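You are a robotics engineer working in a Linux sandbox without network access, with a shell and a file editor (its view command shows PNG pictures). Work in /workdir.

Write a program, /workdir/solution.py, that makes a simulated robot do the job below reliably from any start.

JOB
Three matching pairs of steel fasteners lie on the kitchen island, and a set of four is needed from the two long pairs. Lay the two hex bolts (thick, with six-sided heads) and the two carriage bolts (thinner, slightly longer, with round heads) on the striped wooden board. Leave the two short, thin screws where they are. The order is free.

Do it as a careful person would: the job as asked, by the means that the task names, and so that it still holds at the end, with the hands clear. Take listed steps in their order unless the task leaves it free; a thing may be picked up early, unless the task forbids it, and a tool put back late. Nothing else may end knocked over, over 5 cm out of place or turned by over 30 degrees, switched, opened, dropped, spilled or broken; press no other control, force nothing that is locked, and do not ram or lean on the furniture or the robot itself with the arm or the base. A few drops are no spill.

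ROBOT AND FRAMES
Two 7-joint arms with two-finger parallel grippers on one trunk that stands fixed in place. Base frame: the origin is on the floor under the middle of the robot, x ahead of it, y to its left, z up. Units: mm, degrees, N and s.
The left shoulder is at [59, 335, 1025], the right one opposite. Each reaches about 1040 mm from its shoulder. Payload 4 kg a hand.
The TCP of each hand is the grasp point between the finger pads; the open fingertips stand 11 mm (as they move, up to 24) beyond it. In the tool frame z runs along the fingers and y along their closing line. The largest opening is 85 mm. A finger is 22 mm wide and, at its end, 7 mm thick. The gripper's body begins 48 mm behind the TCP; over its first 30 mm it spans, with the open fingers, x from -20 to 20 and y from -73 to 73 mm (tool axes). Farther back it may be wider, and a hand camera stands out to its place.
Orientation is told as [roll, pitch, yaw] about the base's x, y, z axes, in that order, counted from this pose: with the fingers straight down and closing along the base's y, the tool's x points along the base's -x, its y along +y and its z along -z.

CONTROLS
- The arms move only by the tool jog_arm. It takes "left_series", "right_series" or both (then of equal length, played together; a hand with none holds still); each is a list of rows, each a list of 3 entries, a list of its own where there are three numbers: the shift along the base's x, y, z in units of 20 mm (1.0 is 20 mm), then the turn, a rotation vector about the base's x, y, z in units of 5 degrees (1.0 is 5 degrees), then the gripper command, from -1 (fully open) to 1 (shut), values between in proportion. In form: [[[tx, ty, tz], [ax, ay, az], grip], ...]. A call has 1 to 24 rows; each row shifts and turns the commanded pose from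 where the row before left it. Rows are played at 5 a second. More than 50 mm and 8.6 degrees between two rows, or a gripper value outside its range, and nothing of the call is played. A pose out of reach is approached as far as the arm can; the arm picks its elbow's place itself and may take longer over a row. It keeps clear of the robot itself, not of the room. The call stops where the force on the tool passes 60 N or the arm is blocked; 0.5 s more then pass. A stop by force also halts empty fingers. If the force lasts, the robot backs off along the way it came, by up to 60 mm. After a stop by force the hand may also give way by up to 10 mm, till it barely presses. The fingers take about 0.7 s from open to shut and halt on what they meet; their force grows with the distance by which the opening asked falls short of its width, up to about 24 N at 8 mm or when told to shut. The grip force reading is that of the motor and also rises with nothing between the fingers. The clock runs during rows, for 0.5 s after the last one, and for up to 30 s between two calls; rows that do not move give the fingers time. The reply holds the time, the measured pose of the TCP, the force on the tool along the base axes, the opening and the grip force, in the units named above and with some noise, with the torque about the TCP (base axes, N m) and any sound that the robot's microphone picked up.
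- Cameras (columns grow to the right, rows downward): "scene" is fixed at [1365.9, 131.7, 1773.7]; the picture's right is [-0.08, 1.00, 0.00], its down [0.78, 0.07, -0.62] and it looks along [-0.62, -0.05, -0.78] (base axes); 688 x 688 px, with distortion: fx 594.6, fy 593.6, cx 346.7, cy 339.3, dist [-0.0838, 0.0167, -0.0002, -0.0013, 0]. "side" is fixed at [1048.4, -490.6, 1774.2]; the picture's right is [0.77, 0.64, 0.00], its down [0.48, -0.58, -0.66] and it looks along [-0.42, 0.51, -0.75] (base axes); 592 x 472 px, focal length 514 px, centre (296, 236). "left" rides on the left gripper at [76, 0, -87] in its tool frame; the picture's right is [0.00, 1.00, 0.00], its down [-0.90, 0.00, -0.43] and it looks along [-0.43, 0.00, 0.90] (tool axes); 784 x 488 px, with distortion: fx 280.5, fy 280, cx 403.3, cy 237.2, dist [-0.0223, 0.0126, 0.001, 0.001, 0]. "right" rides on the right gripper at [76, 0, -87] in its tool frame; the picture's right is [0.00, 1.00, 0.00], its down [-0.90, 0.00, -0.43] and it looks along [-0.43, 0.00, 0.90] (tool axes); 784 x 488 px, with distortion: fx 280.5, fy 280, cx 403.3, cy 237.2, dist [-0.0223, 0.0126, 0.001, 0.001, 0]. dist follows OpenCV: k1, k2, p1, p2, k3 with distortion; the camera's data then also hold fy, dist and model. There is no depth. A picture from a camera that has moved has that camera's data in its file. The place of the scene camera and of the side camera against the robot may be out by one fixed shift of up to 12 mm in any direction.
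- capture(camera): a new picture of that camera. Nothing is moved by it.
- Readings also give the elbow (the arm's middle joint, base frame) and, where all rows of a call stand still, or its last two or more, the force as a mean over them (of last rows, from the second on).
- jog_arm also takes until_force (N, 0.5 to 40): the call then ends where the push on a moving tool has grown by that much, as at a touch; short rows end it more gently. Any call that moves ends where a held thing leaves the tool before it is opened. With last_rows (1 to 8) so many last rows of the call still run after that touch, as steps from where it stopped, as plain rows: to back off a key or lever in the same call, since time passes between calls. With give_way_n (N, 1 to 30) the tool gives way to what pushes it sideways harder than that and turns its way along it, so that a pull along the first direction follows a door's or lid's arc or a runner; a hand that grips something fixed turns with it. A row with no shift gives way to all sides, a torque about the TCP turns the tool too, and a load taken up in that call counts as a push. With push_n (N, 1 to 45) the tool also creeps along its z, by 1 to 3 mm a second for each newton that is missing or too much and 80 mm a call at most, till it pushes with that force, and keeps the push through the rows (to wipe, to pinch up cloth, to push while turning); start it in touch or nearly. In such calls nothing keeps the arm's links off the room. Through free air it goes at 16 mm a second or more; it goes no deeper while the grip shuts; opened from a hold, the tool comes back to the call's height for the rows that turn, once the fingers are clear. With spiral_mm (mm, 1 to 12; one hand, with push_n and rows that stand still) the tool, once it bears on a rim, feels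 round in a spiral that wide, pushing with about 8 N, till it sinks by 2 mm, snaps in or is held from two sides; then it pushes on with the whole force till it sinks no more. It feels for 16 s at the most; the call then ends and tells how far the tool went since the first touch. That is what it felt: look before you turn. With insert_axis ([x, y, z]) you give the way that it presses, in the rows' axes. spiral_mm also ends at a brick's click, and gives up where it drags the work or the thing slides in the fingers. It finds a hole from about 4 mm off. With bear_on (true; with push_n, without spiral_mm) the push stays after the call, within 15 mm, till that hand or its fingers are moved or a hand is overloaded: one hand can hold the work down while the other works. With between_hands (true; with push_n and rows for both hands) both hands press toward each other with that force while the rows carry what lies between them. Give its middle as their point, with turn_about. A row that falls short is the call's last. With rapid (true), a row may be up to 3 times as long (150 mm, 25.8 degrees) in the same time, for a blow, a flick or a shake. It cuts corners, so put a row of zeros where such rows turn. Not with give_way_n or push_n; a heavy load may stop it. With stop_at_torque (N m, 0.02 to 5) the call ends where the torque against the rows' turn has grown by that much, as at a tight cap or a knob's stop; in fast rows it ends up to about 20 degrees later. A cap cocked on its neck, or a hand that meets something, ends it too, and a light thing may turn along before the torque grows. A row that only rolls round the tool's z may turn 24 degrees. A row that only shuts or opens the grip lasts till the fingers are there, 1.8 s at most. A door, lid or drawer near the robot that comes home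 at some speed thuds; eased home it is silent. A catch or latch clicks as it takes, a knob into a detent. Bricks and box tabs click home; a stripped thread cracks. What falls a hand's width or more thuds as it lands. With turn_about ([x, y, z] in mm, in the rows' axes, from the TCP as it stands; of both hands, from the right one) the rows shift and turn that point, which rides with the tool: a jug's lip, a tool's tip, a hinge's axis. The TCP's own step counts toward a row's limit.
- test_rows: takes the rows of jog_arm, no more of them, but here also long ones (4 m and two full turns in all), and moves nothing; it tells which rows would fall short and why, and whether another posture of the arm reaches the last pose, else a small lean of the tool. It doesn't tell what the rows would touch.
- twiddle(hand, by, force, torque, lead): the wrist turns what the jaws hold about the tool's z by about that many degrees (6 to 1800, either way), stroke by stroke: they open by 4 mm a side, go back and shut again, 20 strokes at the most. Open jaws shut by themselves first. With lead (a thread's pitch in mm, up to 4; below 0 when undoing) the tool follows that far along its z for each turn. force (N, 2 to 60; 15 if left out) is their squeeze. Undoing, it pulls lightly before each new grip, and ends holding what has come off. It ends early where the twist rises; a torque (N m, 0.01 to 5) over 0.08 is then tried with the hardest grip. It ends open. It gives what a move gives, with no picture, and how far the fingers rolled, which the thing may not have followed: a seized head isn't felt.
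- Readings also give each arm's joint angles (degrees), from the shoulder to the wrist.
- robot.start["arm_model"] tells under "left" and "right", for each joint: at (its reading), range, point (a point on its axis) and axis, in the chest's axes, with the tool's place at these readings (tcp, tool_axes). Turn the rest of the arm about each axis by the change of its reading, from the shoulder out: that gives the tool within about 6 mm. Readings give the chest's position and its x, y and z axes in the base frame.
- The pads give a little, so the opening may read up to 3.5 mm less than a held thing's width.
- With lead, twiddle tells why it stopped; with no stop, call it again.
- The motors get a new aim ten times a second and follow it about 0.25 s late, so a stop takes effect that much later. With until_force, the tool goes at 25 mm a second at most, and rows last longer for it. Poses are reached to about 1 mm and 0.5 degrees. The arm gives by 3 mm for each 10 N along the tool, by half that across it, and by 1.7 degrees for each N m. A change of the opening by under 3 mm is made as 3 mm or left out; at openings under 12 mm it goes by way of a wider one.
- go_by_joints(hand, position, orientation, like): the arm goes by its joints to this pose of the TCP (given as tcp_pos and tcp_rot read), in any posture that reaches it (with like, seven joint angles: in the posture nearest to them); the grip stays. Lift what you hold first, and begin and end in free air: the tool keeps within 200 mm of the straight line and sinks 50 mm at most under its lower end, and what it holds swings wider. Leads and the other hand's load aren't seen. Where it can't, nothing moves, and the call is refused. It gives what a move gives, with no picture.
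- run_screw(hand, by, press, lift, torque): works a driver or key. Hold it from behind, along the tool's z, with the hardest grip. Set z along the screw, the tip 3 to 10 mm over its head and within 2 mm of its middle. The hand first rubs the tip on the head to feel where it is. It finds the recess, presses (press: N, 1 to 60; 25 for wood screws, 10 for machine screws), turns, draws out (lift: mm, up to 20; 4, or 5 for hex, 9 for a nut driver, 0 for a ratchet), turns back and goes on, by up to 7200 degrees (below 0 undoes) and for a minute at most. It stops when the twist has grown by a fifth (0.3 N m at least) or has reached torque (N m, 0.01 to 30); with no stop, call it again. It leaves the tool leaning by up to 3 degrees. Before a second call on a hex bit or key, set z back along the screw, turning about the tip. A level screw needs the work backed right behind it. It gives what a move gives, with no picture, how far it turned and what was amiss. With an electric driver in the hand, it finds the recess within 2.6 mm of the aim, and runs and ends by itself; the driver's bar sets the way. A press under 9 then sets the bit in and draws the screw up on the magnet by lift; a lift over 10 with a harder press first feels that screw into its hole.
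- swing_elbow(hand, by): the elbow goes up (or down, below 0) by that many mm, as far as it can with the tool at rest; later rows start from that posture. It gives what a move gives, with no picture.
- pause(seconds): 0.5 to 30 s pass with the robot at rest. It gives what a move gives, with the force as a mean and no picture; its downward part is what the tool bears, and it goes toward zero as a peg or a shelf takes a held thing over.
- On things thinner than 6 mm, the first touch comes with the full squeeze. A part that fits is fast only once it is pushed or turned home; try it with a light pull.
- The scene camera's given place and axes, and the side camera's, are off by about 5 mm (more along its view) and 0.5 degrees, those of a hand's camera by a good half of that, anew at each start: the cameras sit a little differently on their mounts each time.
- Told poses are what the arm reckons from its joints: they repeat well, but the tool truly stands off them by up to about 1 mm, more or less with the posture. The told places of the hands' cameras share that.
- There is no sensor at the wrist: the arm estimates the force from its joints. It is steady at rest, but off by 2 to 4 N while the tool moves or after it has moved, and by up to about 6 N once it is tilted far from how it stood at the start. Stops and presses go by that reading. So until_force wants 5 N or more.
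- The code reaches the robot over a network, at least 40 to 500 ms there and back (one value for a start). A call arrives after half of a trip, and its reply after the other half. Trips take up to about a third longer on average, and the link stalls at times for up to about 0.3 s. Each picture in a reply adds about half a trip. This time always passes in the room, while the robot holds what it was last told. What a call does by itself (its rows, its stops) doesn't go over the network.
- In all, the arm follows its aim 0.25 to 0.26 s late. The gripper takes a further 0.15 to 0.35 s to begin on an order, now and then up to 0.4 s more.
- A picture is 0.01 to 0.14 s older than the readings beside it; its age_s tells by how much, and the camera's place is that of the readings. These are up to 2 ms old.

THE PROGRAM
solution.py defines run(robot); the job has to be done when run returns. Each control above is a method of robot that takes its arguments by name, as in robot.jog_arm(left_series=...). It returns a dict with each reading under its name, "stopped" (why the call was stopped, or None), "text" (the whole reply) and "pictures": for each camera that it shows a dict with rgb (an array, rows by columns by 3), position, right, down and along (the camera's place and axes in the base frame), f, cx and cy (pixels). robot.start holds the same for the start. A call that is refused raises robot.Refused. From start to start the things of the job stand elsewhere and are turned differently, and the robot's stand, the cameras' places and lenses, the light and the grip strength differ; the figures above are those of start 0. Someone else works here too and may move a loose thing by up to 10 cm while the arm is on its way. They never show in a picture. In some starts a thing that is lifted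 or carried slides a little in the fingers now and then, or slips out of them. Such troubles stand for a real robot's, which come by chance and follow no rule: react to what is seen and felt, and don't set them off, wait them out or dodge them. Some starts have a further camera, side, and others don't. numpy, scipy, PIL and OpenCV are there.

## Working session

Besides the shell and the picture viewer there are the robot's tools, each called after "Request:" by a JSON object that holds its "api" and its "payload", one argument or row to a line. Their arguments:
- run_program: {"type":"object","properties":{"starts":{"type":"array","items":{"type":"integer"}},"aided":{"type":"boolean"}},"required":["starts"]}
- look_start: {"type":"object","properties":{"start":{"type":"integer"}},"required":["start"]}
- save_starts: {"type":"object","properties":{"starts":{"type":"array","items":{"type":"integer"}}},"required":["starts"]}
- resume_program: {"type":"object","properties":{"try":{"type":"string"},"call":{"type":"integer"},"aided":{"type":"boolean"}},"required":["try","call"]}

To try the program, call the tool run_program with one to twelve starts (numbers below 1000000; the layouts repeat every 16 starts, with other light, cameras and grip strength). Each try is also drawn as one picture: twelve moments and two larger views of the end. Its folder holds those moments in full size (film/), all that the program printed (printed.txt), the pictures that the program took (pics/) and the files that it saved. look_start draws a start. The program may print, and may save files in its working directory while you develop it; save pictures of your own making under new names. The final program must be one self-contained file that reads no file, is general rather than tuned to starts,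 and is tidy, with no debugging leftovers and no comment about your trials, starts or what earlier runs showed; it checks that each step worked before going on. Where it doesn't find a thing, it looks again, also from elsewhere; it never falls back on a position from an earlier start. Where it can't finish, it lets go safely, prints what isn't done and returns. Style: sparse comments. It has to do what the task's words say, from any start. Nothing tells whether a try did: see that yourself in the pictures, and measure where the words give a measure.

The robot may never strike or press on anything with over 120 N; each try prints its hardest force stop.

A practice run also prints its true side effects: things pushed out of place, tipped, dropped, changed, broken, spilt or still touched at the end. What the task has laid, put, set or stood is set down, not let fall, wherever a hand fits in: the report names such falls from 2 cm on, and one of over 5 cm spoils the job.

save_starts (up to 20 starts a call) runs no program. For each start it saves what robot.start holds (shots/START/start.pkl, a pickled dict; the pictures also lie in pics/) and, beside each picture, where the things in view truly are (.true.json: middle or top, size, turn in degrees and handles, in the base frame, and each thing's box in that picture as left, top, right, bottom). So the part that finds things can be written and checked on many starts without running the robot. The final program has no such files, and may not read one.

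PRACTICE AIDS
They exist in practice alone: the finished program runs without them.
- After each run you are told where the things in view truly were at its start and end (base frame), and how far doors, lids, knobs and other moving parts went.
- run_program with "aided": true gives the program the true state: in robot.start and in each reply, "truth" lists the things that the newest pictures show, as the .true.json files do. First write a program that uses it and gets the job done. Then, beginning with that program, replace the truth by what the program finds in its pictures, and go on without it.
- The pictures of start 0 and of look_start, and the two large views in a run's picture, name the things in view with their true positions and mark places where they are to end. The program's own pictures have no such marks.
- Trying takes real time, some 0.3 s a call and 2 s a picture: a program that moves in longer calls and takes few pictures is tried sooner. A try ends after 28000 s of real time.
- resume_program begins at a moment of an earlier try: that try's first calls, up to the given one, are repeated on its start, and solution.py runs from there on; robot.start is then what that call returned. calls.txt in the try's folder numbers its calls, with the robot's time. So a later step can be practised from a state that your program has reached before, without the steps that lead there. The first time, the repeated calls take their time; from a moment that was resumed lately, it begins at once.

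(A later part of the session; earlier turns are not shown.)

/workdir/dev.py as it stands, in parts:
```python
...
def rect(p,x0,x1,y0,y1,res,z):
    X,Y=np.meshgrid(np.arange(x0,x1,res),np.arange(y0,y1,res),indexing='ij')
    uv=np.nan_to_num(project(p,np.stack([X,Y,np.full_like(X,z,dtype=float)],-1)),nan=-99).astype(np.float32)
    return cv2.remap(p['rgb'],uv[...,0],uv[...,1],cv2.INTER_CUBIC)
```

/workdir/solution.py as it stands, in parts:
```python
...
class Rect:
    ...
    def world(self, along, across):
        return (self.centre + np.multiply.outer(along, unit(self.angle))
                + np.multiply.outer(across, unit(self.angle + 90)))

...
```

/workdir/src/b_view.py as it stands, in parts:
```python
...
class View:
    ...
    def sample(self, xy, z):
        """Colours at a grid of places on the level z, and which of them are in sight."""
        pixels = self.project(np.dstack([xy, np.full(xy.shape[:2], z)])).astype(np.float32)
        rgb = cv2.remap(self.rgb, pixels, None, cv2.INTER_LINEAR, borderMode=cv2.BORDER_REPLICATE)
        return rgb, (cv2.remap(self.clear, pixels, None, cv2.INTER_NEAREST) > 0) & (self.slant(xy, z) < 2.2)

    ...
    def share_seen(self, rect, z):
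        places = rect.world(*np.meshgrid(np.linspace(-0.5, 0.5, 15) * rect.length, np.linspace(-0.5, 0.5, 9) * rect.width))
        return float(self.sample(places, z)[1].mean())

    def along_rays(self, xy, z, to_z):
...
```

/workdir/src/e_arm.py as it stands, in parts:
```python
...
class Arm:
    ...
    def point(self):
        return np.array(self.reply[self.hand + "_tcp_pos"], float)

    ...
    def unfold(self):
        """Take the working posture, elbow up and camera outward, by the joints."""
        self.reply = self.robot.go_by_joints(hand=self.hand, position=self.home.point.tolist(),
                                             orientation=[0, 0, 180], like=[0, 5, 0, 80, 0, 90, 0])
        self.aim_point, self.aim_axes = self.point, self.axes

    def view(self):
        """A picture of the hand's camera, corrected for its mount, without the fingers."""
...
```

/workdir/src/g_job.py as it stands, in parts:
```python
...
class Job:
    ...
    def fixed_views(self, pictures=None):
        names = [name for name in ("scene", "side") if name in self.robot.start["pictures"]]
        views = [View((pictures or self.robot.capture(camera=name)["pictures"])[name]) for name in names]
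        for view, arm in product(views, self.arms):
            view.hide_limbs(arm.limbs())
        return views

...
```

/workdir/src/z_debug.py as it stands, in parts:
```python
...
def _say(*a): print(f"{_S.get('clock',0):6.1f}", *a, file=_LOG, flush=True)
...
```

```bash
cd /workdir && cat src/d_cal.py src/e_arm.py src/f_plan.py
```

```text
def mount_error(view, tcp, axes, opening):
    """How far a hand camera sits off its told place (tool axes), from the edges of the finger pads."""
    tip, half = finger_reach(opening) - 1, opening / 2
    points, darker = [], []
    for side in (-1, 1):
        face, inner, outer = side * half, side * (half + 1.9), side * (half + 7.2)
        for start, end, inward in (((-10, face, tip - 6), (-10, face, tip - 30), (1, 0, 0)),
                                   ((6, face, tip), (-7, face, tip), (0, 0, -1)),
                                   ((11, inner, tip - 6), (11, inner, tip - 32), (-1, 0, 0)),
                                   ((11, outer, tip - 12), (11, outer, tip - 32), (0, side, 0)),
                                   ((11, inner + side, tip - 36), (11, outer - side, tip - 36), (0, 0, -1))):
            line = tcp + np.linspace(start, end, 8) @ axes.T
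            pixels = view.project(line)
            normal = unit(bearing(pixels[-1] - pixels[0]) + 90)
            normal *= np.sign(normal @ (view.project(line[0] + axes @ inward) - pixels[0]))
            points.append(line)
            darker.append(np.tile(normal, (len(line), 1)))
    points, darker = np.vstack(points), np.vstack(darker)
    light = log_light(view.rgb.mean(-1))
    best = np.zeros(3)
    for reach, step, sigma in ((7.0, 0.7, 1.5), (1.2, 0.2, 1.0)):
        steps = np.arange(-reach, reach + 0.01, step)
        shifts = best + np.array(list(product(steps, repeat=3)))
        pixels = view.project(points - (shifts @ axes.T)[:, None]).astype(np.float32)
        slopes = np.dstack(np.gradient(soft(light, sigma))[::-1])
        fall = -(cv2.remap(slopes, pixels, None, cv2.INTER_LINEAR) * darker).sum(-1)
        best = shifts[np.argmax((fall / (np.abs(fall) + 0.08)).mean(1))]
    return best


# ---------------------------------------------------------------- arms

@dataclass
class Pose:
    """A TCP pose with a level closing line; the fingers lean by `tilt` toward `heading`, the camera's side."""
    point: np.ndarray
    heading: float
    tilt: float

    @property
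    def axes(self):
        (c, s), (cos, sin) = unit(self.heading), unit(self.tilt)
        return np.array([[c * cos, s, c * sin], [s * cos, -c, s * sin], [sin, 0, -cos]])

    @property
    def wrist(self):
        return self.point - WRIST_TO_TCP * self.axes[:, 2]

    def raised(self, by):
        return replace(self, point=self.point + (0, 0, by))

    def moved(self, shift):
        return replace(self, point=self.point + (*shift, 0))


class Arm:
    def __init__(self, robot, hand):
        self.robot, self.hand = robot, hand
        self.reply = robot.start
        self.opening = OPEN
        self.mount_errors = []
        chest = np.array(robot.start["chest axes"], float).T
        shoulder = robot.start["arm_model"][hand]["point"][1]
        self.shoulder = np.array(robot.start["chest position"]) + chest @ shoulder
        self.home = Pose(np.array([380.0, np.sign(self.shoulder[1]) * 400.0, 1170.0]), 0.0, 0.0)
        self.aim_point, self.aim_axes = self.point, self.axes

    @property
    def point(self):
        return np.array(self.reply[self.hand + "_tcp_pos"], float)

    @property
    def axes(self):
        turn = Rotation.from_euler("xyz", self.reply[self.hand + "_tcp_rot"], degrees=True)
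        return turn.as_matrix() @ np.diag([-1.0, 1.0, -1.0])

    @property
    def width(self):
        return float(self.reply[self.hand + "_gripper_width"])

    @property
    def holding(self):
        return self.opening == 0 and self.width > 3

    @property
    def pose(self):
        axes = self.aim_axes
        return Pose(self.aim_point, bearing([-axes[1, 1], axes[0, 1]]), bearing([-axes[2, 2], axes[2, 0]]))

    def limbs(self):
        wrist = self.point - WRIST_TO_TCP * self.axes[:, 2]
        return [self.shoulder, np.array(self.reply[self.hand + "_elbow"]), wrist, self.point - 30 * self.axes[:, 2]]

    def outward(self, point):
        return bearing(point[:2] - self.shoulder[:2])

    def twist(self, pose):
        """The heading counted from the arm's own direction; the last joint follows it."""
        return wrap(pose.heading - self.outward(pose.point))

    def can_take(self, pose):
        """Whether the arm reaches the pose with its elbow up and its wrist neither straight nor folded."""
        offset = pose.wrist - self.shoulder
        stretch = np.linalg.norm(offset)
        if not 280 < stretch <= WRIST_REACH or abs(self.twist(pose)) > 125:
            return False
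        dip = np.degrees(np.arccos((FOREARM ** 2 + stretch ** 2 - UPPER_ARM ** 2) / (2 * FOREARM * stretch)))
        level, rise = unit(np.degrees(np.arcsin(offset[2] / stretch)) - dip)
        forearm = np.append(level * unit(bearing(offset)), rise)
        fingers = pose.axes[:, 2]
        return fingers[2] < rise and 14 < np.degrees(np.arccos(np.clip(forearm @ fingers, -1, 1))) < 108

    def within_reach(self, pose):
        """The pose, drawn level toward the shoulder as far as the arm's length demands."""
        wrist = pose.wrist - self.shoulder
        excess = np.hypot(*wrist[:2]) - np.sqrt(max((WRIST_REACH + 4) ** 2 - wrist[2] ** 2, 0))
        return pose.moved(-max(excess, 0) * unit(bearing(wrist)))

    def play(self, rows, **options):
        """Run rows of (shift, turn); gives the reason if they were stopped."""
        grip = float(np.clip(1 - 2 * self.opening / OPEN, -1, 1))
        series = [[(np.array(shift) / 20).tolist(), (np.array(turn) / 5).tolist(), grip] for shift, turn in rows]
        for first in range(0, len(series), 24):
            self.reply = self.robot.jog_arm(**{self.hand + "_series": series[first:first + 24]}, **options)
            if self.reply["stopped"]:
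                self.aim_point, self.aim_axes = self.point, self.axes
                return self.reply["stopped"]
        return None

    def rest(self, rows=1):
        return self.play([((0, 0, 0), (0, 0, 0))] * rows)

    def follow(self, poses, **options):
        rows = []
        for pose in poses:
            turn = Rotation.from_matrix(pose.axes @ self.aim_axes.T).as_rotvec(degrees=True)
            rows.append((pose.point - self.aim_point, turn))
            self.aim_point, self.aim_axes = pose.point, pose.axes
        return self.play(rows, **options)

    def path(self, goal, stride=40.0, height=None):
        """Poses along a line, eased at both ends; height(pose) may lift the ones between."""
        start = self.pose
        turn = (self.twist(goal) - self.twist(start)
                + wrap(self.outward(goal.point) - self.outward(start.point)))

        def between(part):
            pose = self.within_reach(Pose(start.point + part * (goal.point - start.point),
                                          start.heading + part * turn, start.tilt + part * (goal.tilt - start.tilt)))
            if height is not None and part < 1:
                pose = self.within_reach(pose.raised(max(height(pose) - pose.point[2], 0)))
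            return pose

        count = 2 + int(max(np.linalg.norm(goal.point - start.point) / stride,
                            np.hypot(turn, goal.tilt - start.tilt) / 7.5))
        while True:
            pace = np.minimum(np.minimum(np.arange(count) + 0.6, np.arange(count)[::-1] + 0.4), 2)
            poses = [between(part) for part in np.cumsum(pace) / pace.sum()]
            points = np.array([start.point] + [pose.point for pose in poses])
            if (np.linalg.norm(np.diff(points, axis=0), axis=1).max() <= min(1.2 * stride, 48)
                    and np.hypot(turn, goal.tilt - start.tilt) * pace.max() / pace.sum() <= 7.8):
                return poses
            count += 1

    def move(self, goal, stride=40.0, height=None, **options):
        stopped = self.follow(self.path(goal, stride, height), **options)
        if not stopped and np.linalg.norm(self.point - self.aim_point) > 2.5:
            stopped = self.rest(2)
            self.aim_point, self.aim_axes = self.point, self.axes
        return stopped

    def rise_to(self, z):
        if self.aim_point[2] < z - 1:
            self.move(self.pose.raised(z - self.aim_point[2]), 25)

    def feel_down(self, z, force=TOUCH_FORCE):
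        """Creep down to the height z at most; tells whether something held the hand up."""
        drop = self.aim_point[2] - z
        steps = np.linspace(0, drop, 2 + int(abs(drop) / 1.5))[1:]
        stopped = self.follow([self.pose.raised(-step) for step in steps], until_force=force)
        return bool(stopped) or self.point[2] > z + 2.5

    def set_opening(self, opening):
        self.opening = opening
        return self.rest()

    def unfold(self):
        """Take the working posture, elbow up and camera outward, by the joints."""
        self.reply = self.robot.go_by_joints(hand=self.hand, position=self.home.point.tolist(),
                                             orientation=[0, 0, 180], like=[0, 5, 0, 80, 0, 90, 0])
        self.aim_point, self.aim_axes = self.point, self.axes

    def view(self):
        """A picture of the hand's camera, corrected for its mount, without the fingers."""
        view = View(self.robot.capture(camera=self.hand)["pictures"][self.hand])
        if self.width > OPEN - 2:
            self.mount_errors.append(mount_error(view, self.point, self.axes, self.width))
        if self.mount_errors:
            view.position += self.axes @ np.median(self.mount_errors, axis=0)
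        view.hide_hand(self.point, self.axes, self.width, self.holding)
        return view


# ---------------------------------------------------------------- planning

def pad_point(tilt, opening):
    """Where a bolt's axis meets the leaning pads when their lowest corner just clears the surface (tool axes)."""
    cos, sin = unit(tilt)
    above = AXIS_HEIGHT - TIP_GAP
    ahead = (min((above - 0.5) * cos / max(sin, 1e-3), 22 / cos - above * sin / cos) - above * sin / cos) / 2
    return np.array([-11 + ahead * cos + above * sin, 0, finger_reach(opening) + ahead * sin - above * cos])


def pose_holding(held, place, level, heading, tilt):
    """The pose that puts the tool point `held` where a bolt's middle is when it lies at `place`."""
    pose = Pose(np.append(place, level + AXIS_HEIGHT), heading, tilt)
    pose.point -= pose.axes @ held
    return pose


@cache
def hand_points(*openings):
    boxes = [WRIST_BOX] + [box for opening in openings for box in hand_boxes(opening)]
    return np.array([point for x, y, z in boxes
                     for point in product(np.linspace(*x, 4), np.linspace(*y, 3), np.arange(z[1], z[0], -6))])


def clearance(pose, points, bars, board=None):
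    """The least level distance from low points of the hand to the fasteners and the board."""
    points = pose.point + points @ pose.axes.T
    obstacles = [(replace(bar, width=15.0), bar.level + FASTENER_HEIGHT) for bar in bars
                 if np.linalg.norm(bar.centre - pose.point[:2]) < 170]
    if board is not None:
        obstacles.append((board, BOARD_Z))
    return min([rect.distance(points[points[:, 2] < height + 3]).min(initial=99) for rect, height in obstacles] + [99])


@dataclass
class Grip:
    """A way to take a bolt: across its shank, or by its two ends where the arm must lean the other way."""
    arm: Arm
    endwise: bool
    turn: float
    tilt: float
    slide: float
    opening: float
    width: float

    @property
    def tip_gap(self):
        """The fingertips' height over the surface; to get hold of a thin end they must brush it."""
        return -1.0 if self.endwise else TIP_GAP

    @property
    def held(self):
        """The bolt's middle in the tool frame."""
        return pad_point(self.tilt, self.width) - (self.slide, 0, self.tip_gap - TIP_GAP) @ Pose(0, 0, self.tilt).axes

    @property
    def release(self):
        return OPEN if self.endwise else 30.0

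    def pose(self, bolt):
        return pose_holding(self.held, bolt.centre, bolt.level, bolt.angle + self.turn, self.tilt)

    def room(self, bolt, others, board):
        points = hand_points(self.opening, (self.opening + self.width) / 2, self.width)
        return clearance(self.pose(bolt), points, others, board if bolt.level < BOARD_Z else None)

    def holds(self):
        low, high = (52, 72) if self.endwise else (6.8, 13.5)
        return low < self.arm.width < high


def plan_laying(grip, board, top, laid):
    """The cost and pose of the best place for the gripped bolt: central, borne by the island, clear of others."""
    arm, held = grip.arm, grip.held
    points = hand_points(grip.release, grip.width)
    places = grid(board.centre, board.angle, board.length / 2 - 55, board.width / 2 - 55, 14).reshape(-1, 2)
    costs = (0.06 * np.linalg.norm(places - board.centre, axis=1) + 0.6 * np.maximum(board.distance(places) + 80, 0)
             + 0.5 * np.maximum(top.distance(places) + 50, 0))
    best = (np.inf, None)
    for place, place_cost in sorted(zip(places, costs), key=lambda pair: pair[1]):
        for tilt, twist in product(range(15, 61, 5) if grip.endwise else [grip.tilt], (0, -25, 25, -55, 55)):
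            cost = place_cost + 0.08 * abs(twist) + 0.2 * abs(tilt - grip.tilt) + 0.25 * grip.endwise * tilt
            if cost >= best[0]:
                continue
            pose = pose_holding(held, place, BOARD_Z, arm.outward(place) + twist, tilt)
            if not (arm.can_take(pose) and arm.can_take(pose.raised(26))):
                continue
            spine = Rect(place, pose.heading + 90 * grip.endwise, 67, 0).spine()
            room = min([clearance(pose, points, laid)] + [bar.distance(spine).min() - 12 for bar in laid])
            cost += max(26 - room, 0)
            if room > 7 and cost < best[0]:
                best = (cost, pose)
    return best


def grip_options(arm, bolt):
    """Grips with their costs; slim openings, a skew and a shift from the middle are for tight places."""
    for tilt, flip in product(range(0, 61, 5), (0, 180)):
        lean = 0.4 * tilt + 1.2 * max(tilt - 35, 0)
        for skew, slide, opening in product((0, -8, 8, -16, 16, -24, 24), (0, -7, 7, -13, 13), (38, 28, 21)):
            if opening > 18 + 0.45 * abs(skew):
                cost = lean + 1.3 * abs(skew) + 0.8 * abs(slide) + 0.7 * (38 - opening)
                yield cost, Grip(arm, False, flip + skew, tilt, slide, opening, 9.0)
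        length = float(np.clip(round(bolt.length), 59, 67))
        yield lean + 22 + 60 * (not bolt.whole), Grip(arm, True, flip + 90, tilt, 2, OPEN, length)


def plan_grip(arms, bolt, others, board, top, failed):
    """The cheapest grip that is in reach, clear of other things and lets the bolt be laid on the board.

    The first of `arms` is preferred; grips like the `failed` ones cost more.
    """
    options = [(cost + 15 * rank, grip) for rank, arm in enumerate(arms) for cost, grip in grip_options(arm, bolt)]
    laid = [bar for bar in others if bar.level == BOARD_Z]
    layings = {}
    best = (np.inf, None)
    for cost, grip in sorted(options, key=lambda option: option[0]):
        if cost >= best[0]:
            break
        arm, pose = grip.arm, grip.pose(bolt)
        if not (arm.can_take(pose) and arm.can_take(pose.raised(CARRY))):
            continue
        key = (arm.hand, grip.endwise, grip.tilt)
        if key not in layings:
            layings[key] = plan_laying(grip, board, top, laid)[0]
        cost += layings[key] + 0.06 * abs(arm.twist(pose)) + 0.05 * abs(wrap(pose.heading - arm.pose.heading))
        cost += sum(8 + 8 * (abs(old.tilt - grip.tilt) < 8) + 16 * (old.slide == grip.slide)
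                    for old in failed if old.endwise == grip.endwise)
        if cost >= best[0]:
            continue
        room = grip.room(bolt, others, board)
        cost += 4 * max(9 - room, 0) + 20 * max(3 - room, 0)
        if room > 0.5 and cost < best[0]:
            best = (cost, grip)
    return best[1]


def plan_stroke(arms, bolt, others, board, top):
    """An arm, a pose with the shut fingertips on the shank, and a stroke that brings the bolt into the open.

    Stroked sideways, a bolt rolls out from under the fingertips after twice the length that they reach
    behind it. Where they hardly get behind it, it is drawn lengthwise past its neighbour instead.
    """
    def room(shift):
        spine = bolt.spine() + shift
        return min([-top.distance(spine).max() - 10] + [rect.distance(spine).min() for rect in others + [board]])

    neighbour = min(others + [board], key=lambda rect: rect.distance(bolt.centre))
    if neighbour.distance(bolt.centre) > 50:
        return None
    way = max((unit(bolt.angle + side) for side in (-90, 90)), key=lambda way: room(40 * way))
    lengthwise = unit(bolt.angle + wrap(neighbour.angle - bolt.angle, 90))
    slides = [length * lengthwise for length in sorted(range(-300, 301, 10), key=abs)
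              if neighbour.distance(bolt.centre + length * lengthwise) > 26
              and all(room(part * length * lengthwise) > min(room(0) - 1, 12) for part in np.linspace(0, 1, 12))]
    points = hand_points(0)
    for behind, turn, tilt, arm, flip in product(range(22, -4, -1), (0, 90, -25, 25), range(0, 51, 5), arms, (0, 180)):
        pose = pose_holding(pad_point(tilt, 0), bolt.centre, TOP_Z, bolt.angle + turn + flip, tilt)
        hand = pose.point + points @ pose.axes.T
        sole = hand[hand[:, 2] < TOP_Z + TIP_GAP + 3, :2]
        pose = pose.moved(-(behind + ((sole - bolt.centre) @ way).min()) * way)
        if (arm.can_take(pose) and arm.can_take(pose.raised(30))
                and clearance(pose.raised(11), points, others, board) > 0):
            for stroke in slides * (behind < 6) + [np.clip(2 * behind, 6, 28) * way]:
                if arm.can_take(pose.moved(stroke)):
                    return arm, pose, stroke
    return None
```

```bash
cd /workdir && cat src/g_job.py src/z_debug.py
```

```text
# ---------------------------------------------------------------- the job

def is_bolt(bar):
    return BOLT_LENGTHS[0] < bar.length < BOLT_LENGTHS[1] and BOLT_WIDTHS[0] < bar.width < BOLT_WIDTHS[1]


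def gap(one, other):
    return float(np.linalg.norm(one.centre - other.centre))


def overlap(one, other):
    return min(one.distance(other.centre), other.distance(one.centre)) < 3


class Job:
    def __init__(self, robot):
        self.robot = robot
        self.arms = [Arm(robot, hand) for hand in HANDS]
        self.active = None
        self.board = self.top = None
        self.bars = []
        self.leads = []
        self.failed = []
        self.twist = 0

    # what is known

    def astride(self, bar):
        """Whether the bar is cut off at the board's edge, as after a slip there."""
        return not bar.whole and np.abs(self.board.distance(bar.spine()[[0, -1]])).min() < 9

    def wanted(self, bar):
        return is_bolt(bar) or self.astride(bar) and bar.length < BOLT_LENGTHS[1]

    def laid(self):
        """Bolts that lie on the board, well within its edges."""
        return [bar for bar in self.on_board() if is_bolt(bar) and self.board.distance(bar.spine()).max() < -9]

    def waiting(self):
        laid = self.laid()
        return [bar for bar in self.bars if self.wanted(bar) and bar not in laid]

    def others(self, bolt):
        return [bar for bar in self.bars if not overlap(bar, bolt)]

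    def on_board(self):
        return [bar for bar in self.bars if bar.level == BOARD_Z]

    def forget(self, bolt):
        self.bars = self.others(bolt)

    # looking

    def fixed_views(self, pictures=None):
        names = [name for name in ("scene", "side") if name in self.robot.start["pictures"]]
        views = [View((pictures or self.robot.capture(camera=name)["pictures"])[name]) for name in names]
        for view, arm in product(views, self.arms):
            view.hide_limbs(arm.limbs())
        return views

    def locate_board(self, views):
        """Search these views for the board, wherever it may be."""
        centre, radius = ((500, 0), 950) if self.board is None else (self.board.centre, 200)
        board = max((find_board(view, centre, radius) for view in views), key=lambda found: found.score)
        if board.score < 0.2:
            return False
        if self.board is None or gap(board, self.board) > 30 or abs(wrap(board.angle - self.board.angle, 180)) > 5:
            self.bars = [bar for bar in self.bars if bar.level == TOP_Z]
            self.board = replace(board, score=0.0)
        return True

    def fit_board(self, view):
        """The board as this view shows it; None if it isn't where it should be."""
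        share = view.share_seen(self.board, BOARD_Z)
        if share < 0.35:
            return self.board
        board = find_board(view, self.board.centre, 36, self.board.angle + np.arange(-4, 5, 2))
        return board if board.score > 0.35 * share else None

    def follow_board(self, view):
        """Take the board's place from full views only, unless it has clearly moved."""
        board = self.fit_board(view)
        if board is None:
            self.locate_board(self.fixed_views() + [view])
            board = self.fit_board(view) or self.board
        if board.score > min(self.board.score, 0.7) or board.score > 0.4 and gap(board, self.board) > 25:
            self.board = board

    def survey(self, views):
        """Align these views on the board; note as leads what they show on the top and the hands haven't seen."""
        for view in views:
            view.position[:2] += self.board.centre - (self.fit_board(view) or self.board).centre
        self.top = self.top or find_top(views, self.board)
        for view in views:
            for bar in bars_on_top(view, self.top.grown(20), self.board, self.top):
                self.add_lead(bar)

    def add_lead(self, bar):
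        if any(gap(bar, known) < 32 and known.whole for known in self.bars):
            return
        twins = [lead for lead in self.leads if gap(bar, lead) < 32]
        self.leads = [lead for lead in self.leads if gap(bar, lead) >= 32]
        self.leads.append(max([bar] + twins, key=self.promise))

    def promise(self, lead):
        """How much a lead looks like a bolt; from 1 on it is worth a visit in any case."""
        return (min(lead.length + 10 * (not lead.whole), 60) / 50 * min(lead.score / 0.3, 1) * min(lead.width / 7, 1)
                * (0.6 if self.top.distance(lead.centre) > -12 else 1))

    def look(self, arm, place, reach=170):
        """Take a picture with the hand and renew what is known round `place` and on the board."""
        view = arm.view()
        self.follow_board(view)
        area = Rect(np.asarray(place[:2], float), 0, 2 * reach, 2 * reach)
        found = [bar for bar in bars_on_top(view, area, self.board, self.top) if bar.score > 0.33]
        found += bars_on_board(view, self.board)
        # A bolt astride the board's edge shows as two pieces; the longer one stands for it.
        pieces = [bar for bar in found if self.astride(bar)]
        found = [bar for bar in found if not any(
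            piece.level != bar.level and piece.length > bar.length and gap(piece, bar) < 50 for piece in pieces)
            or bar.whole]
        for bar in found:
            bar.whole &= view.slant(bar.centre, bar.level) < STEEP
        self.renew(found, [bar for bar in self.bars if not self.in_plain_sight(bar, view, area)])
        return found

    def in_plain_sight(self, bar, view, area):
        """Whether the view must have shown the bar, were it still there."""
        if bar.level == BOARD_Z:
            searched = view.share_seen(self.board, BOARD_Z) > 0.25
        else:
            hidden = self.board.distance(view.along_rays(bar.spine(), TOP_Z, BOARD_Z)).min() < 5
            searched = area.distance(bar.centre) < -30 and not hidden
        return searched and view.slant(bar.centre, bar.level) < STEEP and view.share_seen(bar.grown(12), bar.level) == 1

    def renew(self, found, kept):
        for bar in found:
            twins = [old for old in kept if overlap(old, bar)]
            if bar.whole or not any(old.whole for old in twins):
                kept = [old for old in kept if old not in twins] + [bar]
        self.bars = kept
        self.leads = [lead for lead in self.leads if not any(gap(lead, bar) < 32 and bar.whole for bar in found)]
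        for bar in found:
            if not bar.whole and not self.wanted(bar) and bar.level == TOP_Z:
                self.add_lead(bar)

    # moving

    def nearest_arm(self, place):
        return min(self.arms, key=lambda arm: np.linalg.norm(arm.shoulder[:2] - place))

    def park(self):
        if self.active is not None:
            self.active.rise_to(BOARD_Z + 90)
            self.active.opening = OPEN
            self.active.move(self.active.home)
            self.active = None

    def use(self, arm):
        if self.active is not arm:
            self.park()
        self.active = arm

    def hover(self, place, height, twist=0, arm=None):
        """Bring a hand camera over `place`; gives the arm."""
        arm = arm or self.nearest_arm(place)
        self.use(arm)
        arm.rise_to(TRAVEL_Z)
        arm.opening = OPEN
        heading = arm.outward(place) + (twist or self.twist)
        tilt = float(np.clip((np.linalg.norm(place - arm.shoulder[:2]) - 620) / 6, 20, 45))
        arm.move(Pose(np.append(place - unit(heading) * (30 + 0.35 * height), TOP_Z + height), heading, tilt))
        return arm

    def look_round(self, place, height=140, twist=0, arm=None):
        self.look(self.hover(place, height, twist, arm), place, 200)

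    # one bolt

    def by_preference(self):
        return sorted(self.arms, key=lambda arm: arm is not self.active)

    def failed_at(self, bolt):
        return [grip for place, grip in self.failed if np.linalg.norm(place - bolt.centre) < 40]

    def plan(self, bolt):
        return plan_grip(self.by_preference(), bolt, self.others(bolt), self.board, self.top, self.failed_at(bolt))

    def look_again(self, arm, bolt):
        """The bolt as it is seen from close by, None if it is gone; what the picture cuts off is taken as before."""
        seen = [bar for bar in self.look(arm, bolt.centre) if self.wanted(bar) and gap(bar, bolt) < 25]
        if not seen:
            behind_board = self.board.distance(bolt.centre) < 30 and any(overlap(bar, bolt) for bar in self.waiting())
            return bolt if behind_board and bolt.whole else None
        now = min(seen, key=lambda bar: gap(bar, bolt))
        now = replace(now, angle=bolt.angle + wrap(now.angle - bolt.angle, 180))
        along, across = bolt.local(now.centre)
        if bolt.whole and not now.whole and abs(along) < 14:
            return replace(now, centre=bolt.world(0.0, across), length=bolt.length, whole=True)
        return now

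    def approach(self, bolt):
        """Come down over the bolt, looking anew at each height; gives it and its grip once it has stayed put."""
        grip, heights = None, []
        for _ in range(9):
            if not heights:
                grip, heights = self.plan(bolt), [70, 28]
                if grip is None:
                    return bolt, None
            arm = grip.arm
            if arm is not self.active or np.linalg.norm(arm.point[:2] - bolt.centre) > 60:
                self.use(arm)
                arm.rise_to(TRAVEL_Z)
            arm.opening = OPEN
            stopped = arm.move(grip.pose(bolt).raised(heights.pop(0)))
            now = None if stopped else self.look_again(arm, bolt)
            if now is None:
                return None, None
            moved = gap(now, bolt) > 8 or abs(now.angle - bolt.angle) > 6 or now.level != bolt.level
            if moved or len(heights) == 1 and grip.room(now, self.others(now), self.board) < 0.5:
                heights = []
            elif not heights:
                return now, grip
            bolt = now
        return bolt, None

    def draw_clear(self, bolt):
        """Roll a bolt that no grip fits away from its neighbour with the shut fingertips."""
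        plan = plan_stroke(self.by_preference(), bolt, self.others(bolt), self.board, self.top)
        if plan is None:
            return
        arm, start, stroke = plan
        self.use(arm)
        arm.rise_to(TRAVEL_Z)
        arm.opening = 0.0
        arm.move(start.raised(70))
        arm.move(start.raised(26), 20)
        if arm.feel_down(start.point[2]):
            arm.follow([arm.pose.raised(-3.5)])
        arm.follow(arm.path(arm.pose.moved(stroke), 4))

    def pick(self, bolt, grip):
        """Feel for the surface beside the bolt, shut the fingers just above it and lift."""
        arm, goal = grip.arm, grip.pose(bolt)
        swing = (finger_reach(grip.width) - finger_reach(grip.opening)) * unit(grip.tilt)[0]
        touch_z = goal.point[2] - swing - grip.tip_gap
        arm.opening = grip.opening
        arm.move(goal.raised(24))
        if arm.move(goal.raised(touch_z + 8 - goal.point[2]), 8, until_force=9) or arm.feel_down(touch_z - 5):
            if arm.point[2] > touch_z + 3:
                return False
            goal = goal.raised(arm.point[2] - touch_z)
        arm.move(goal)
        arm.set_opening(0.0)
        if not grip.holds():
            return False
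        return not arm.move(goal.raised(CARRY), 10) and grip.holds()

    def carry(self, grip, goal):
        """Bring the bolt low over the top to just above `goal`, higher only over what lies on the board."""
        held, obstacles = grip.held, self.on_board()

        def height(pose):
            distance = min([bar.distance(pose.point) for bar in obstacles] + [999])
            lift = CARRY + 11 * np.clip((125 - distance) / 50, 0, 1)
            return TOP_Z + AXIS_HEIGHT + lift - (pose.axes @ held)[2]

        return not grip.arm.move(goal.raised(height(goal) - goal.point[2]), 25, height) and grip.holds()

    def lay(self, grip):
        """Carry the bolt to a free place on the board and set it down by touch."""
        arm = grip.arm
        for _ in range(4):
            goal = plan_laying(grip, self.board, self.top, self.on_board())[1]
            if goal is None or not self.carry(grip, goal):
                return False
            place = (goal.point + goal.axes @ grip.held)[:2]
            self.look(arm, place, 30)
            if (self.board.distance(place) > -45
                    or clearance(goal, hand_points(grip.release, grip.width), self.on_board()) < 3):
                continue
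            borne = arm.move(goal.raised(8), 8, until_force=9) or arm.feel_down(goal.point[2] - 7)
            if grip.holds() and arm.point[2] > goal.point[2] + 3:
                arm.feel_down(goal.point[2] - 5, 12)
            if borne:
                return True
            arm.move(goal.raised(25), 10)
            self.locate_board(self.fixed_views())
        return False

    def let_go(self, arm, opening):
        """Open the fingers, but not before what they hold rests on something; then rise clear."""
        if arm.holding:
            arm.feel_down(TOP_Z + 10)
        if arm.holding:
            arm.set_opening(max(opening, min(arm.width + 15, OPEN)))
        arm.rise_to(TRAVEL_Z)

    def fetch(self, target):
        """One attempt at one bolt; it ends with a look at the place where the bolt should now be."""
        bolt, grip = self.approach(target)
        if bolt is None:
            self.forget(target)
            self.look_round(target.centre)
        elif grip is None:
            if bolt.level == TOP_Z:
                self.draw_clear(bolt)
            self.forget(bolt)
            self.look_round(bolt.centre)
        else:
            arm = grip.arm
            picked = self.pick(bolt, grip)
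            self.forget(bolt)
            if not picked:
                self.failed.append((bolt.centre, grip))
            elif self.lay(grip):
                arm.set_opening(grip.release)
            self.let_go(arm, grip.release)
            self.look_round((arm.point + arm.axes @ grip.held)[:2], arm=arm)

    # the whole

    def find_island(self):
        views = self.fixed_views(self.robot.start["pictures"])
        for arm in self.arms:
            arm.unfold()
        views += self.fixed_views()
        if not self.locate_board(views):
            for arm, heading in product(self.arms, (0, -50, 50)):
                self.use(arm)
                arm.move(Pose(np.append(arm.shoulder[:2] + 520 * unit(heading), 1220), heading, 50))
                views.append(arm.view())
            if not self.locate_board(views):
                return False
        self.follow_board(self.hover(self.board.centre, 220).view())
        self.survey(views)
        return True

    def check_board(self):
        """Count afresh what lies on the board, from further sides if any bolt seems to be missing."""
        expected = len(self.laid())
        self.bars = [bar for bar in self.bars if bar.level == TOP_Z]
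        for height, twist in ((200, 0), (170, 40), (170, -40)):
            self.look_round(self.board.centre, height, twist, self.active)
            if len(self.laid()) >= expected:
                break

    def sweep(self):
        """Look over the whole top with the hands, until a bolt turns up."""
        places = self.top.world(*np.meshgrid(np.linspace(-430, 430, 4), (-110, 110))).reshape(-1, 2)
        for place in sorted(places, key=lambda place: place[1]):
            if len(self.waiting()) + len(self.laid()) < BOLTS:
                self.look_round(place, 200)

    def clear_known(self, least_promise):
        """Fetch the bolts seen and visit the leads, the nearest first."""
        tried = []
        for _ in range(24):
            leads = [lead for lead in self.leads if self.promise(lead) >= least_promise]
            if len(self.waiting()) + len(self.laid()) >= BOLTS:
                leads = []
            waiting = [bar for bar in self.waiting() if sum(gap(bar, old) < 40 for old in tried) < 6]
            if not waiting + leads or len(self.laid()) >= BOLTS:
                return
            here = (self.active or self.arms[0]).point[:2]
            target = min(waiting + leads, key=lambda bar: np.linalg.norm(bar.centre - here)
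                         + 2000 * (self.nearest_arm(bar.centre) is not self.active))
            if target in waiting:
                tried.append(target)
                self.fetch(target)
            else:
                self.look_round(target.centre)
                self.leads = [lead for lead in self.leads if gap(lead, target) > 32]

    def work(self):
        if not self.find_island():
            return
        for round_, self.twist in enumerate((0, 30, -30, 55, -55)):
            if round_ > 0:
                self.bars = self.on_board()
                self.survey(self.fixed_views())
            self.clear_known(1.0 if round_ == 0 else 0.5)
            if round_ > 1:
                self.sweep()
                self.clear_known(0.5)
            self.check_board()
            self.park()
            if len(self.laid()) >= BOLTS:
                return


def run(robot):
    job = Job(robot)
    try:
        job.work()
    except robot.Refused as refusal:
        print("A move was refused:", refusal)
    if job.active is not None:
        job.let_go(job.active, OPEN)
        job.park()
    if job.board is None:
        print("Not done: the striped board wasn't found.")
    elif len(job.laid()) < BOLTS:
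        print(f"Not done: only {len(job.laid())} of the {BOLTS} long bolts were seen to lie on the board.")
    else:
        print("Done: the four long bolts lie on the board.")


# ---- development trace
import pickle, sys, time
_LOG = open('trace.txt', 'w'); _REC = []; _run = run; _S = {}
def _f(x):
    if isinstance(x, Rect): return f"<{x.centre[0]:.0f},{x.centre[1]:.0f} a{x.angle:.0f} L{x.length:.0f} W{x.width:.0f} s{x.score:.2g}{'' if x.whole else ' cut'}{' B' if x.level>910 else ''}>"
    if isinstance(x, Grip): return f"G({x.arm.hand[0]} {'END' if x.endwise else 'across'} turn{x.turn} t{x.tilt} sl{x.slide} o{x.opening})"
    if isinstance(x, Arm): return x.hand[0]
    if isinstance(x, Pose): return f"P({np.round(x.point,1)} h{x.heading:.0f} t{x.tilt:.0f})"
    if isinstance(x, (list, tuple)): return '[' + ' '.join(_f(y) for y in x) + ']'
    if isinstance(x, np.ndarray): return str(np.round(x))
    if isinstance(x, (View, dict)): return 'v'
    if isinstance(x, float): return f'{x:.1f}'
    return str(x)
def _say(*a): print(f"{_S.get('clock',0):6.1f}", *a, file=_LOG, flush=True)
def _trace(cls, name, extra=None):
    f = getattr(cls, name)
    def g(self, *a, **k):
        r = f(self, *a, **k); _say(name, _f(a), '->', _f(r), extra(self) if extra else ''); return r
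    setattr(cls, name, g)
for n in ('plan', 'approach', 'pick', 'carry', 'lay', 'locate_board', 'check_board', 'sweep', 'draw_clear'): _trace(Job, n)
_ps = plan_stroke
def plan_stroke(*a):
    r = _ps(*a); _say('stroke', r and (r[0].hand, _f(r[1]), np.round(r[2], 1))); return r
_trace(Job, 'look', lambda j: 'board ' + _f(j.board))
_trace(Job, 'survey', lambda j: _f(j.top) + ' leads ' + ' '.join(_f(l) + f'{j.promise(l):.2f}' for l in j.leads))
_trace(Arm, 'feel_down', lambda a: f"z {a.point[2]:.1f} F {a.reply[a.hand+'_contact_force']}")
_trace(Arm, 'set_opening', lambda a: f"w {a.width} z {a.point[2]:.1f} F {a.reply[a.hand+'_contact_force']}")
_play = Arm.play
def _p(self, rows, **k):
    r = _play(self, rows, **k); _S['clock'] = self.reply['clock']
    if r and 'as much as was asked' not in r: _say('STOP', r, self.point, self.width)
    snd = [l for l in self.reply['text'].split('\n') if 'sound' in l or 'heard' in l]
    if snd: _say('SOUND', snd)
    if not r and np.linalg.norm(self.point - self.aim_point) > 2: _say('LAG', np.round(self.point - self.aim_point, 1), self.reply[self.hand + '_joint angles'])
    return r and r[:60]
Arm.play = _p
def _tb(j):
    t = [t for t in _S.get('truth') or [] if 'board' in t['name']]
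    return Rect(np.array(t[0]['centre'][:2]), t[0]['yaw'] + 90, 380, 250) if t else j.board
_view = Arm.view
def _v(self):
    v = _view(self); j = _S['job']
    _REC.append(dict(pic={k: x for k, x in v.camera.items() if k != 'rgb'}, position=v.position, tcp=self.point, axes=self.axes, width=self.width, hand=self.hand, board=j.board, top=j.top, clock=_S.get('clock', 0), holding=self.holding, truth=_S.get('truth'), png=cv2.imencode('.png', np.asarray(v.camera['rgb']))[1]))
    _say('view', len(_REC) - 1, ' '.join(f"{t['name'][0]}({t['centre'][0]:.0f},{t['centre'][1]:.0f},{t['centre'][2]:.0f} a{wrap(t['yaw']+90,180):.0f} t{t['tilt']} d{_tb(j).distance(np.array(t['centre'])):.1f})" for t in (_S.get('truth') or []) if 'bolt' in t['name'] and j.board and abs(j.board.distance(np.array(t['centre'])))<50), self.hand[0], np.round(self.point), self.reply[self.hand + '_joint angles'])
    return v
Arm.view = _v
_init = Job.__init__
class _R:
    def __init__(s, r): s.r = r
    def __getattr__(s, n): return getattr(s.r, n)
    def capture(s, **k):
        x = s.r.capture(**k); _S['truth'] = x.get('truth'); return x
def _i(self, r): _init(self, _R(r)); _S['job'] = self
Job.__init__ = _i
def run(robot):
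    _S['drops'] = list(globals().get('DROPS', []))
    try: _run(robot)
    finally:
        j = _S['job']; _say('end', _f(j.bars))
        for d in _REC:
            for k in ('board', 'top'): d[k] = d[k] and vars(d[k])
        pickle.dump(_REC, open('views.pkl', 'wb'))

_lay = Job.lay
def _drop(self, grip):
    if not _S['drops'] or _S.get('just'):
        _S['just'] = False
        return _lay(self, grip)
    off, ang, lift = _S['drops'].pop(0); arm = grip.arm; b = self.board
    here = (arm.point + arm.axes @ grip.held)[:2]
    goal = plan_laying(grip, b, self.top, self.on_board())[1]
    line = np.linspace(here, goal.point[:2], 600); p = line[np.argmin(np.abs(b.distance(line) - off))]
    n = bearing([b.distance(p + (1, 0)) - b.distance(p), b.distance(p + (0, 1)) - b.distance(p)])
    h = n + 90 + ang - 90 * grip.endwise; h = arm.outward(p) + wrap(h - arm.outward(p), 180)
    pose = arm.within_reach(pose_holding(grip.held, p, TOP_Z, h, grip.tilt).raised(lift))
    arm.move(pose.raised(10), 25); arm.move(pose); arm.set_opening(grip.release); _say('DROP', off, ang, np.round(p)); _S['just'] = True
    return False
Job.lay = _drop
```

```bash
cd /workdir && cp -r src src_v3 && python3 - <<'E'
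p='src/e_arm.py'; s=open(p).read()
old=s[s.index("    def unfold(self):"):s.index("    def view(self):")]
new='''    def unfold(self):
        """Take the working posture, elbow up and camera outward, by the joints; tells whether it could."""
        for shift in ((0, 0, 0), (80, 0, 60), (-40, -0.25 * self.home.point[1], 100)):
            try:
                self.reply = self.robot.go_by_joints(hand=self.hand, position=(self.home.point + shift).tolist(),
                                                     orientation=[0, 0, 180], like=[0, 5, 0, 80, 0, 90, 0])
            except self.robot.Refused:
                continue
            self.aim_point, self.aim_axes = self.point, self.axes
            if not self.reply["stopped"]:
                return True
        return False

'''
s=s.replace(old,new); open(p,'w').write(s)
p='src/g_job.py'; s=open(p).read()
s=s.replace('''        for arm in self.arms:
            arm.unfold()
        views += self.fixed_views()
''','''        unfolded = [arm for arm in self.arms if arm.unfold()]
        views += self.fixed_views()
        self.arms = unfolded or self.arms
''')
open(p,'w').write(s)
p='src/b_view.py'; s=open(p).read()
s=s.replace('''        places = rect.world(*np.meshgrid(np.linspace(-0.5, 0.5, 15) * rect.length, np.linspace(-0.5, 0.5, 9) * rect.width))
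        return float(self.sample(places, z)[1].mean())
''','''        along, across = np.meshgrid(np.linspace(-0.5, 0.5, 15), np.linspace(-0.5, 0.5, 9))
        return float(self.sample(rect.world(along * rect.length, across * rect.width), z)[1].mean())
''')
open(p,'w').write(s)
p='src/z_debug.py'; s=open(p).read()
s=s.replace("    _S['drops'] = list(","    if globals().get('SCENE_ONLY'): robot.start['pictures'].pop('side', None); _say('cams', list(robot.start['pictures']))\n    _S['drops'] = list(")
open(p,'w').write(s)
E
sh build.sh && echo "SCENE_ONLY = True" >> solution.py && cat sm.py tr.sh; grep -rh "go_by\|joints" $(ls -d runs/018* tries/018* 2>/dev/null | head -1)/calls.txt 2>/dev/null | head; ls
```

```text
import sys,glob,re
for p in sys.argv[1:]:
  for r in sorted(glob.glob(f'runs/{p}_*'),key=lambda r:int(r.split('start')[1])):
    L=open(r+'/trace.txt').read().split('\n'); c=lambda pat:sum(bool(re.search(pat,l)) for l in L)
    grips=' '.join(re.search(r'G\((.*?)\)',l).group(1).replace('across','a').replace('turn','').replace(' sl0','').replace(' o38','').replace(' o85.0','').replace(' ','/')+('' if 'True' in l else '!') for l in L if ' pick ' in l)
    print(r[5:],L[-2].split()[0],'views',c(' view '),'lost',c(r'approach.*\[None'),'noplan',c(r'approach.*> None\]'),'slip',c('left the tool'),'stop',c('STOP')-c('left the tool'),'layF',c(' lay .*False'),'chk',c('check_board'),'sweep',c(' sweep'),'snd',c('SOUND'),'|',grips)
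for r in "$@"; do echo "== $r"; grep -v -E "^ *[0-9.]+ (view|set_opening|carry|approach|locate)" runs/$r/trace.txt | sed -e 's/ board <.*//' -e 's/stopped in row.*changed/touch/' -e 's/; the commanded.*one//' | cut -c1-${W:-200}; done
1 7.6 s go_by_joints
2 15.3 s go_by_joints
__pycache__
bt.pkl
build.sh
dev.py
dr.sh
ds.pkl
ds.py
exp1.py
exp2.py
exp_tail.py
gh.pkl
lib.py
lib0.py
m0.png
m1.png
m2.png
m3.png
mont.py
o.png
pics
runs
rv.py
sheet.py
shots
sm.py
solution.py
src
src_v1
src_v2
src_v3
start0
t9.py
t_board.py
t_ds.py
t_fix.py
t_gh.py
t_hand.py
t_ob.py
t_par.py
t_plan.py
t_st.py
tr.sh
```

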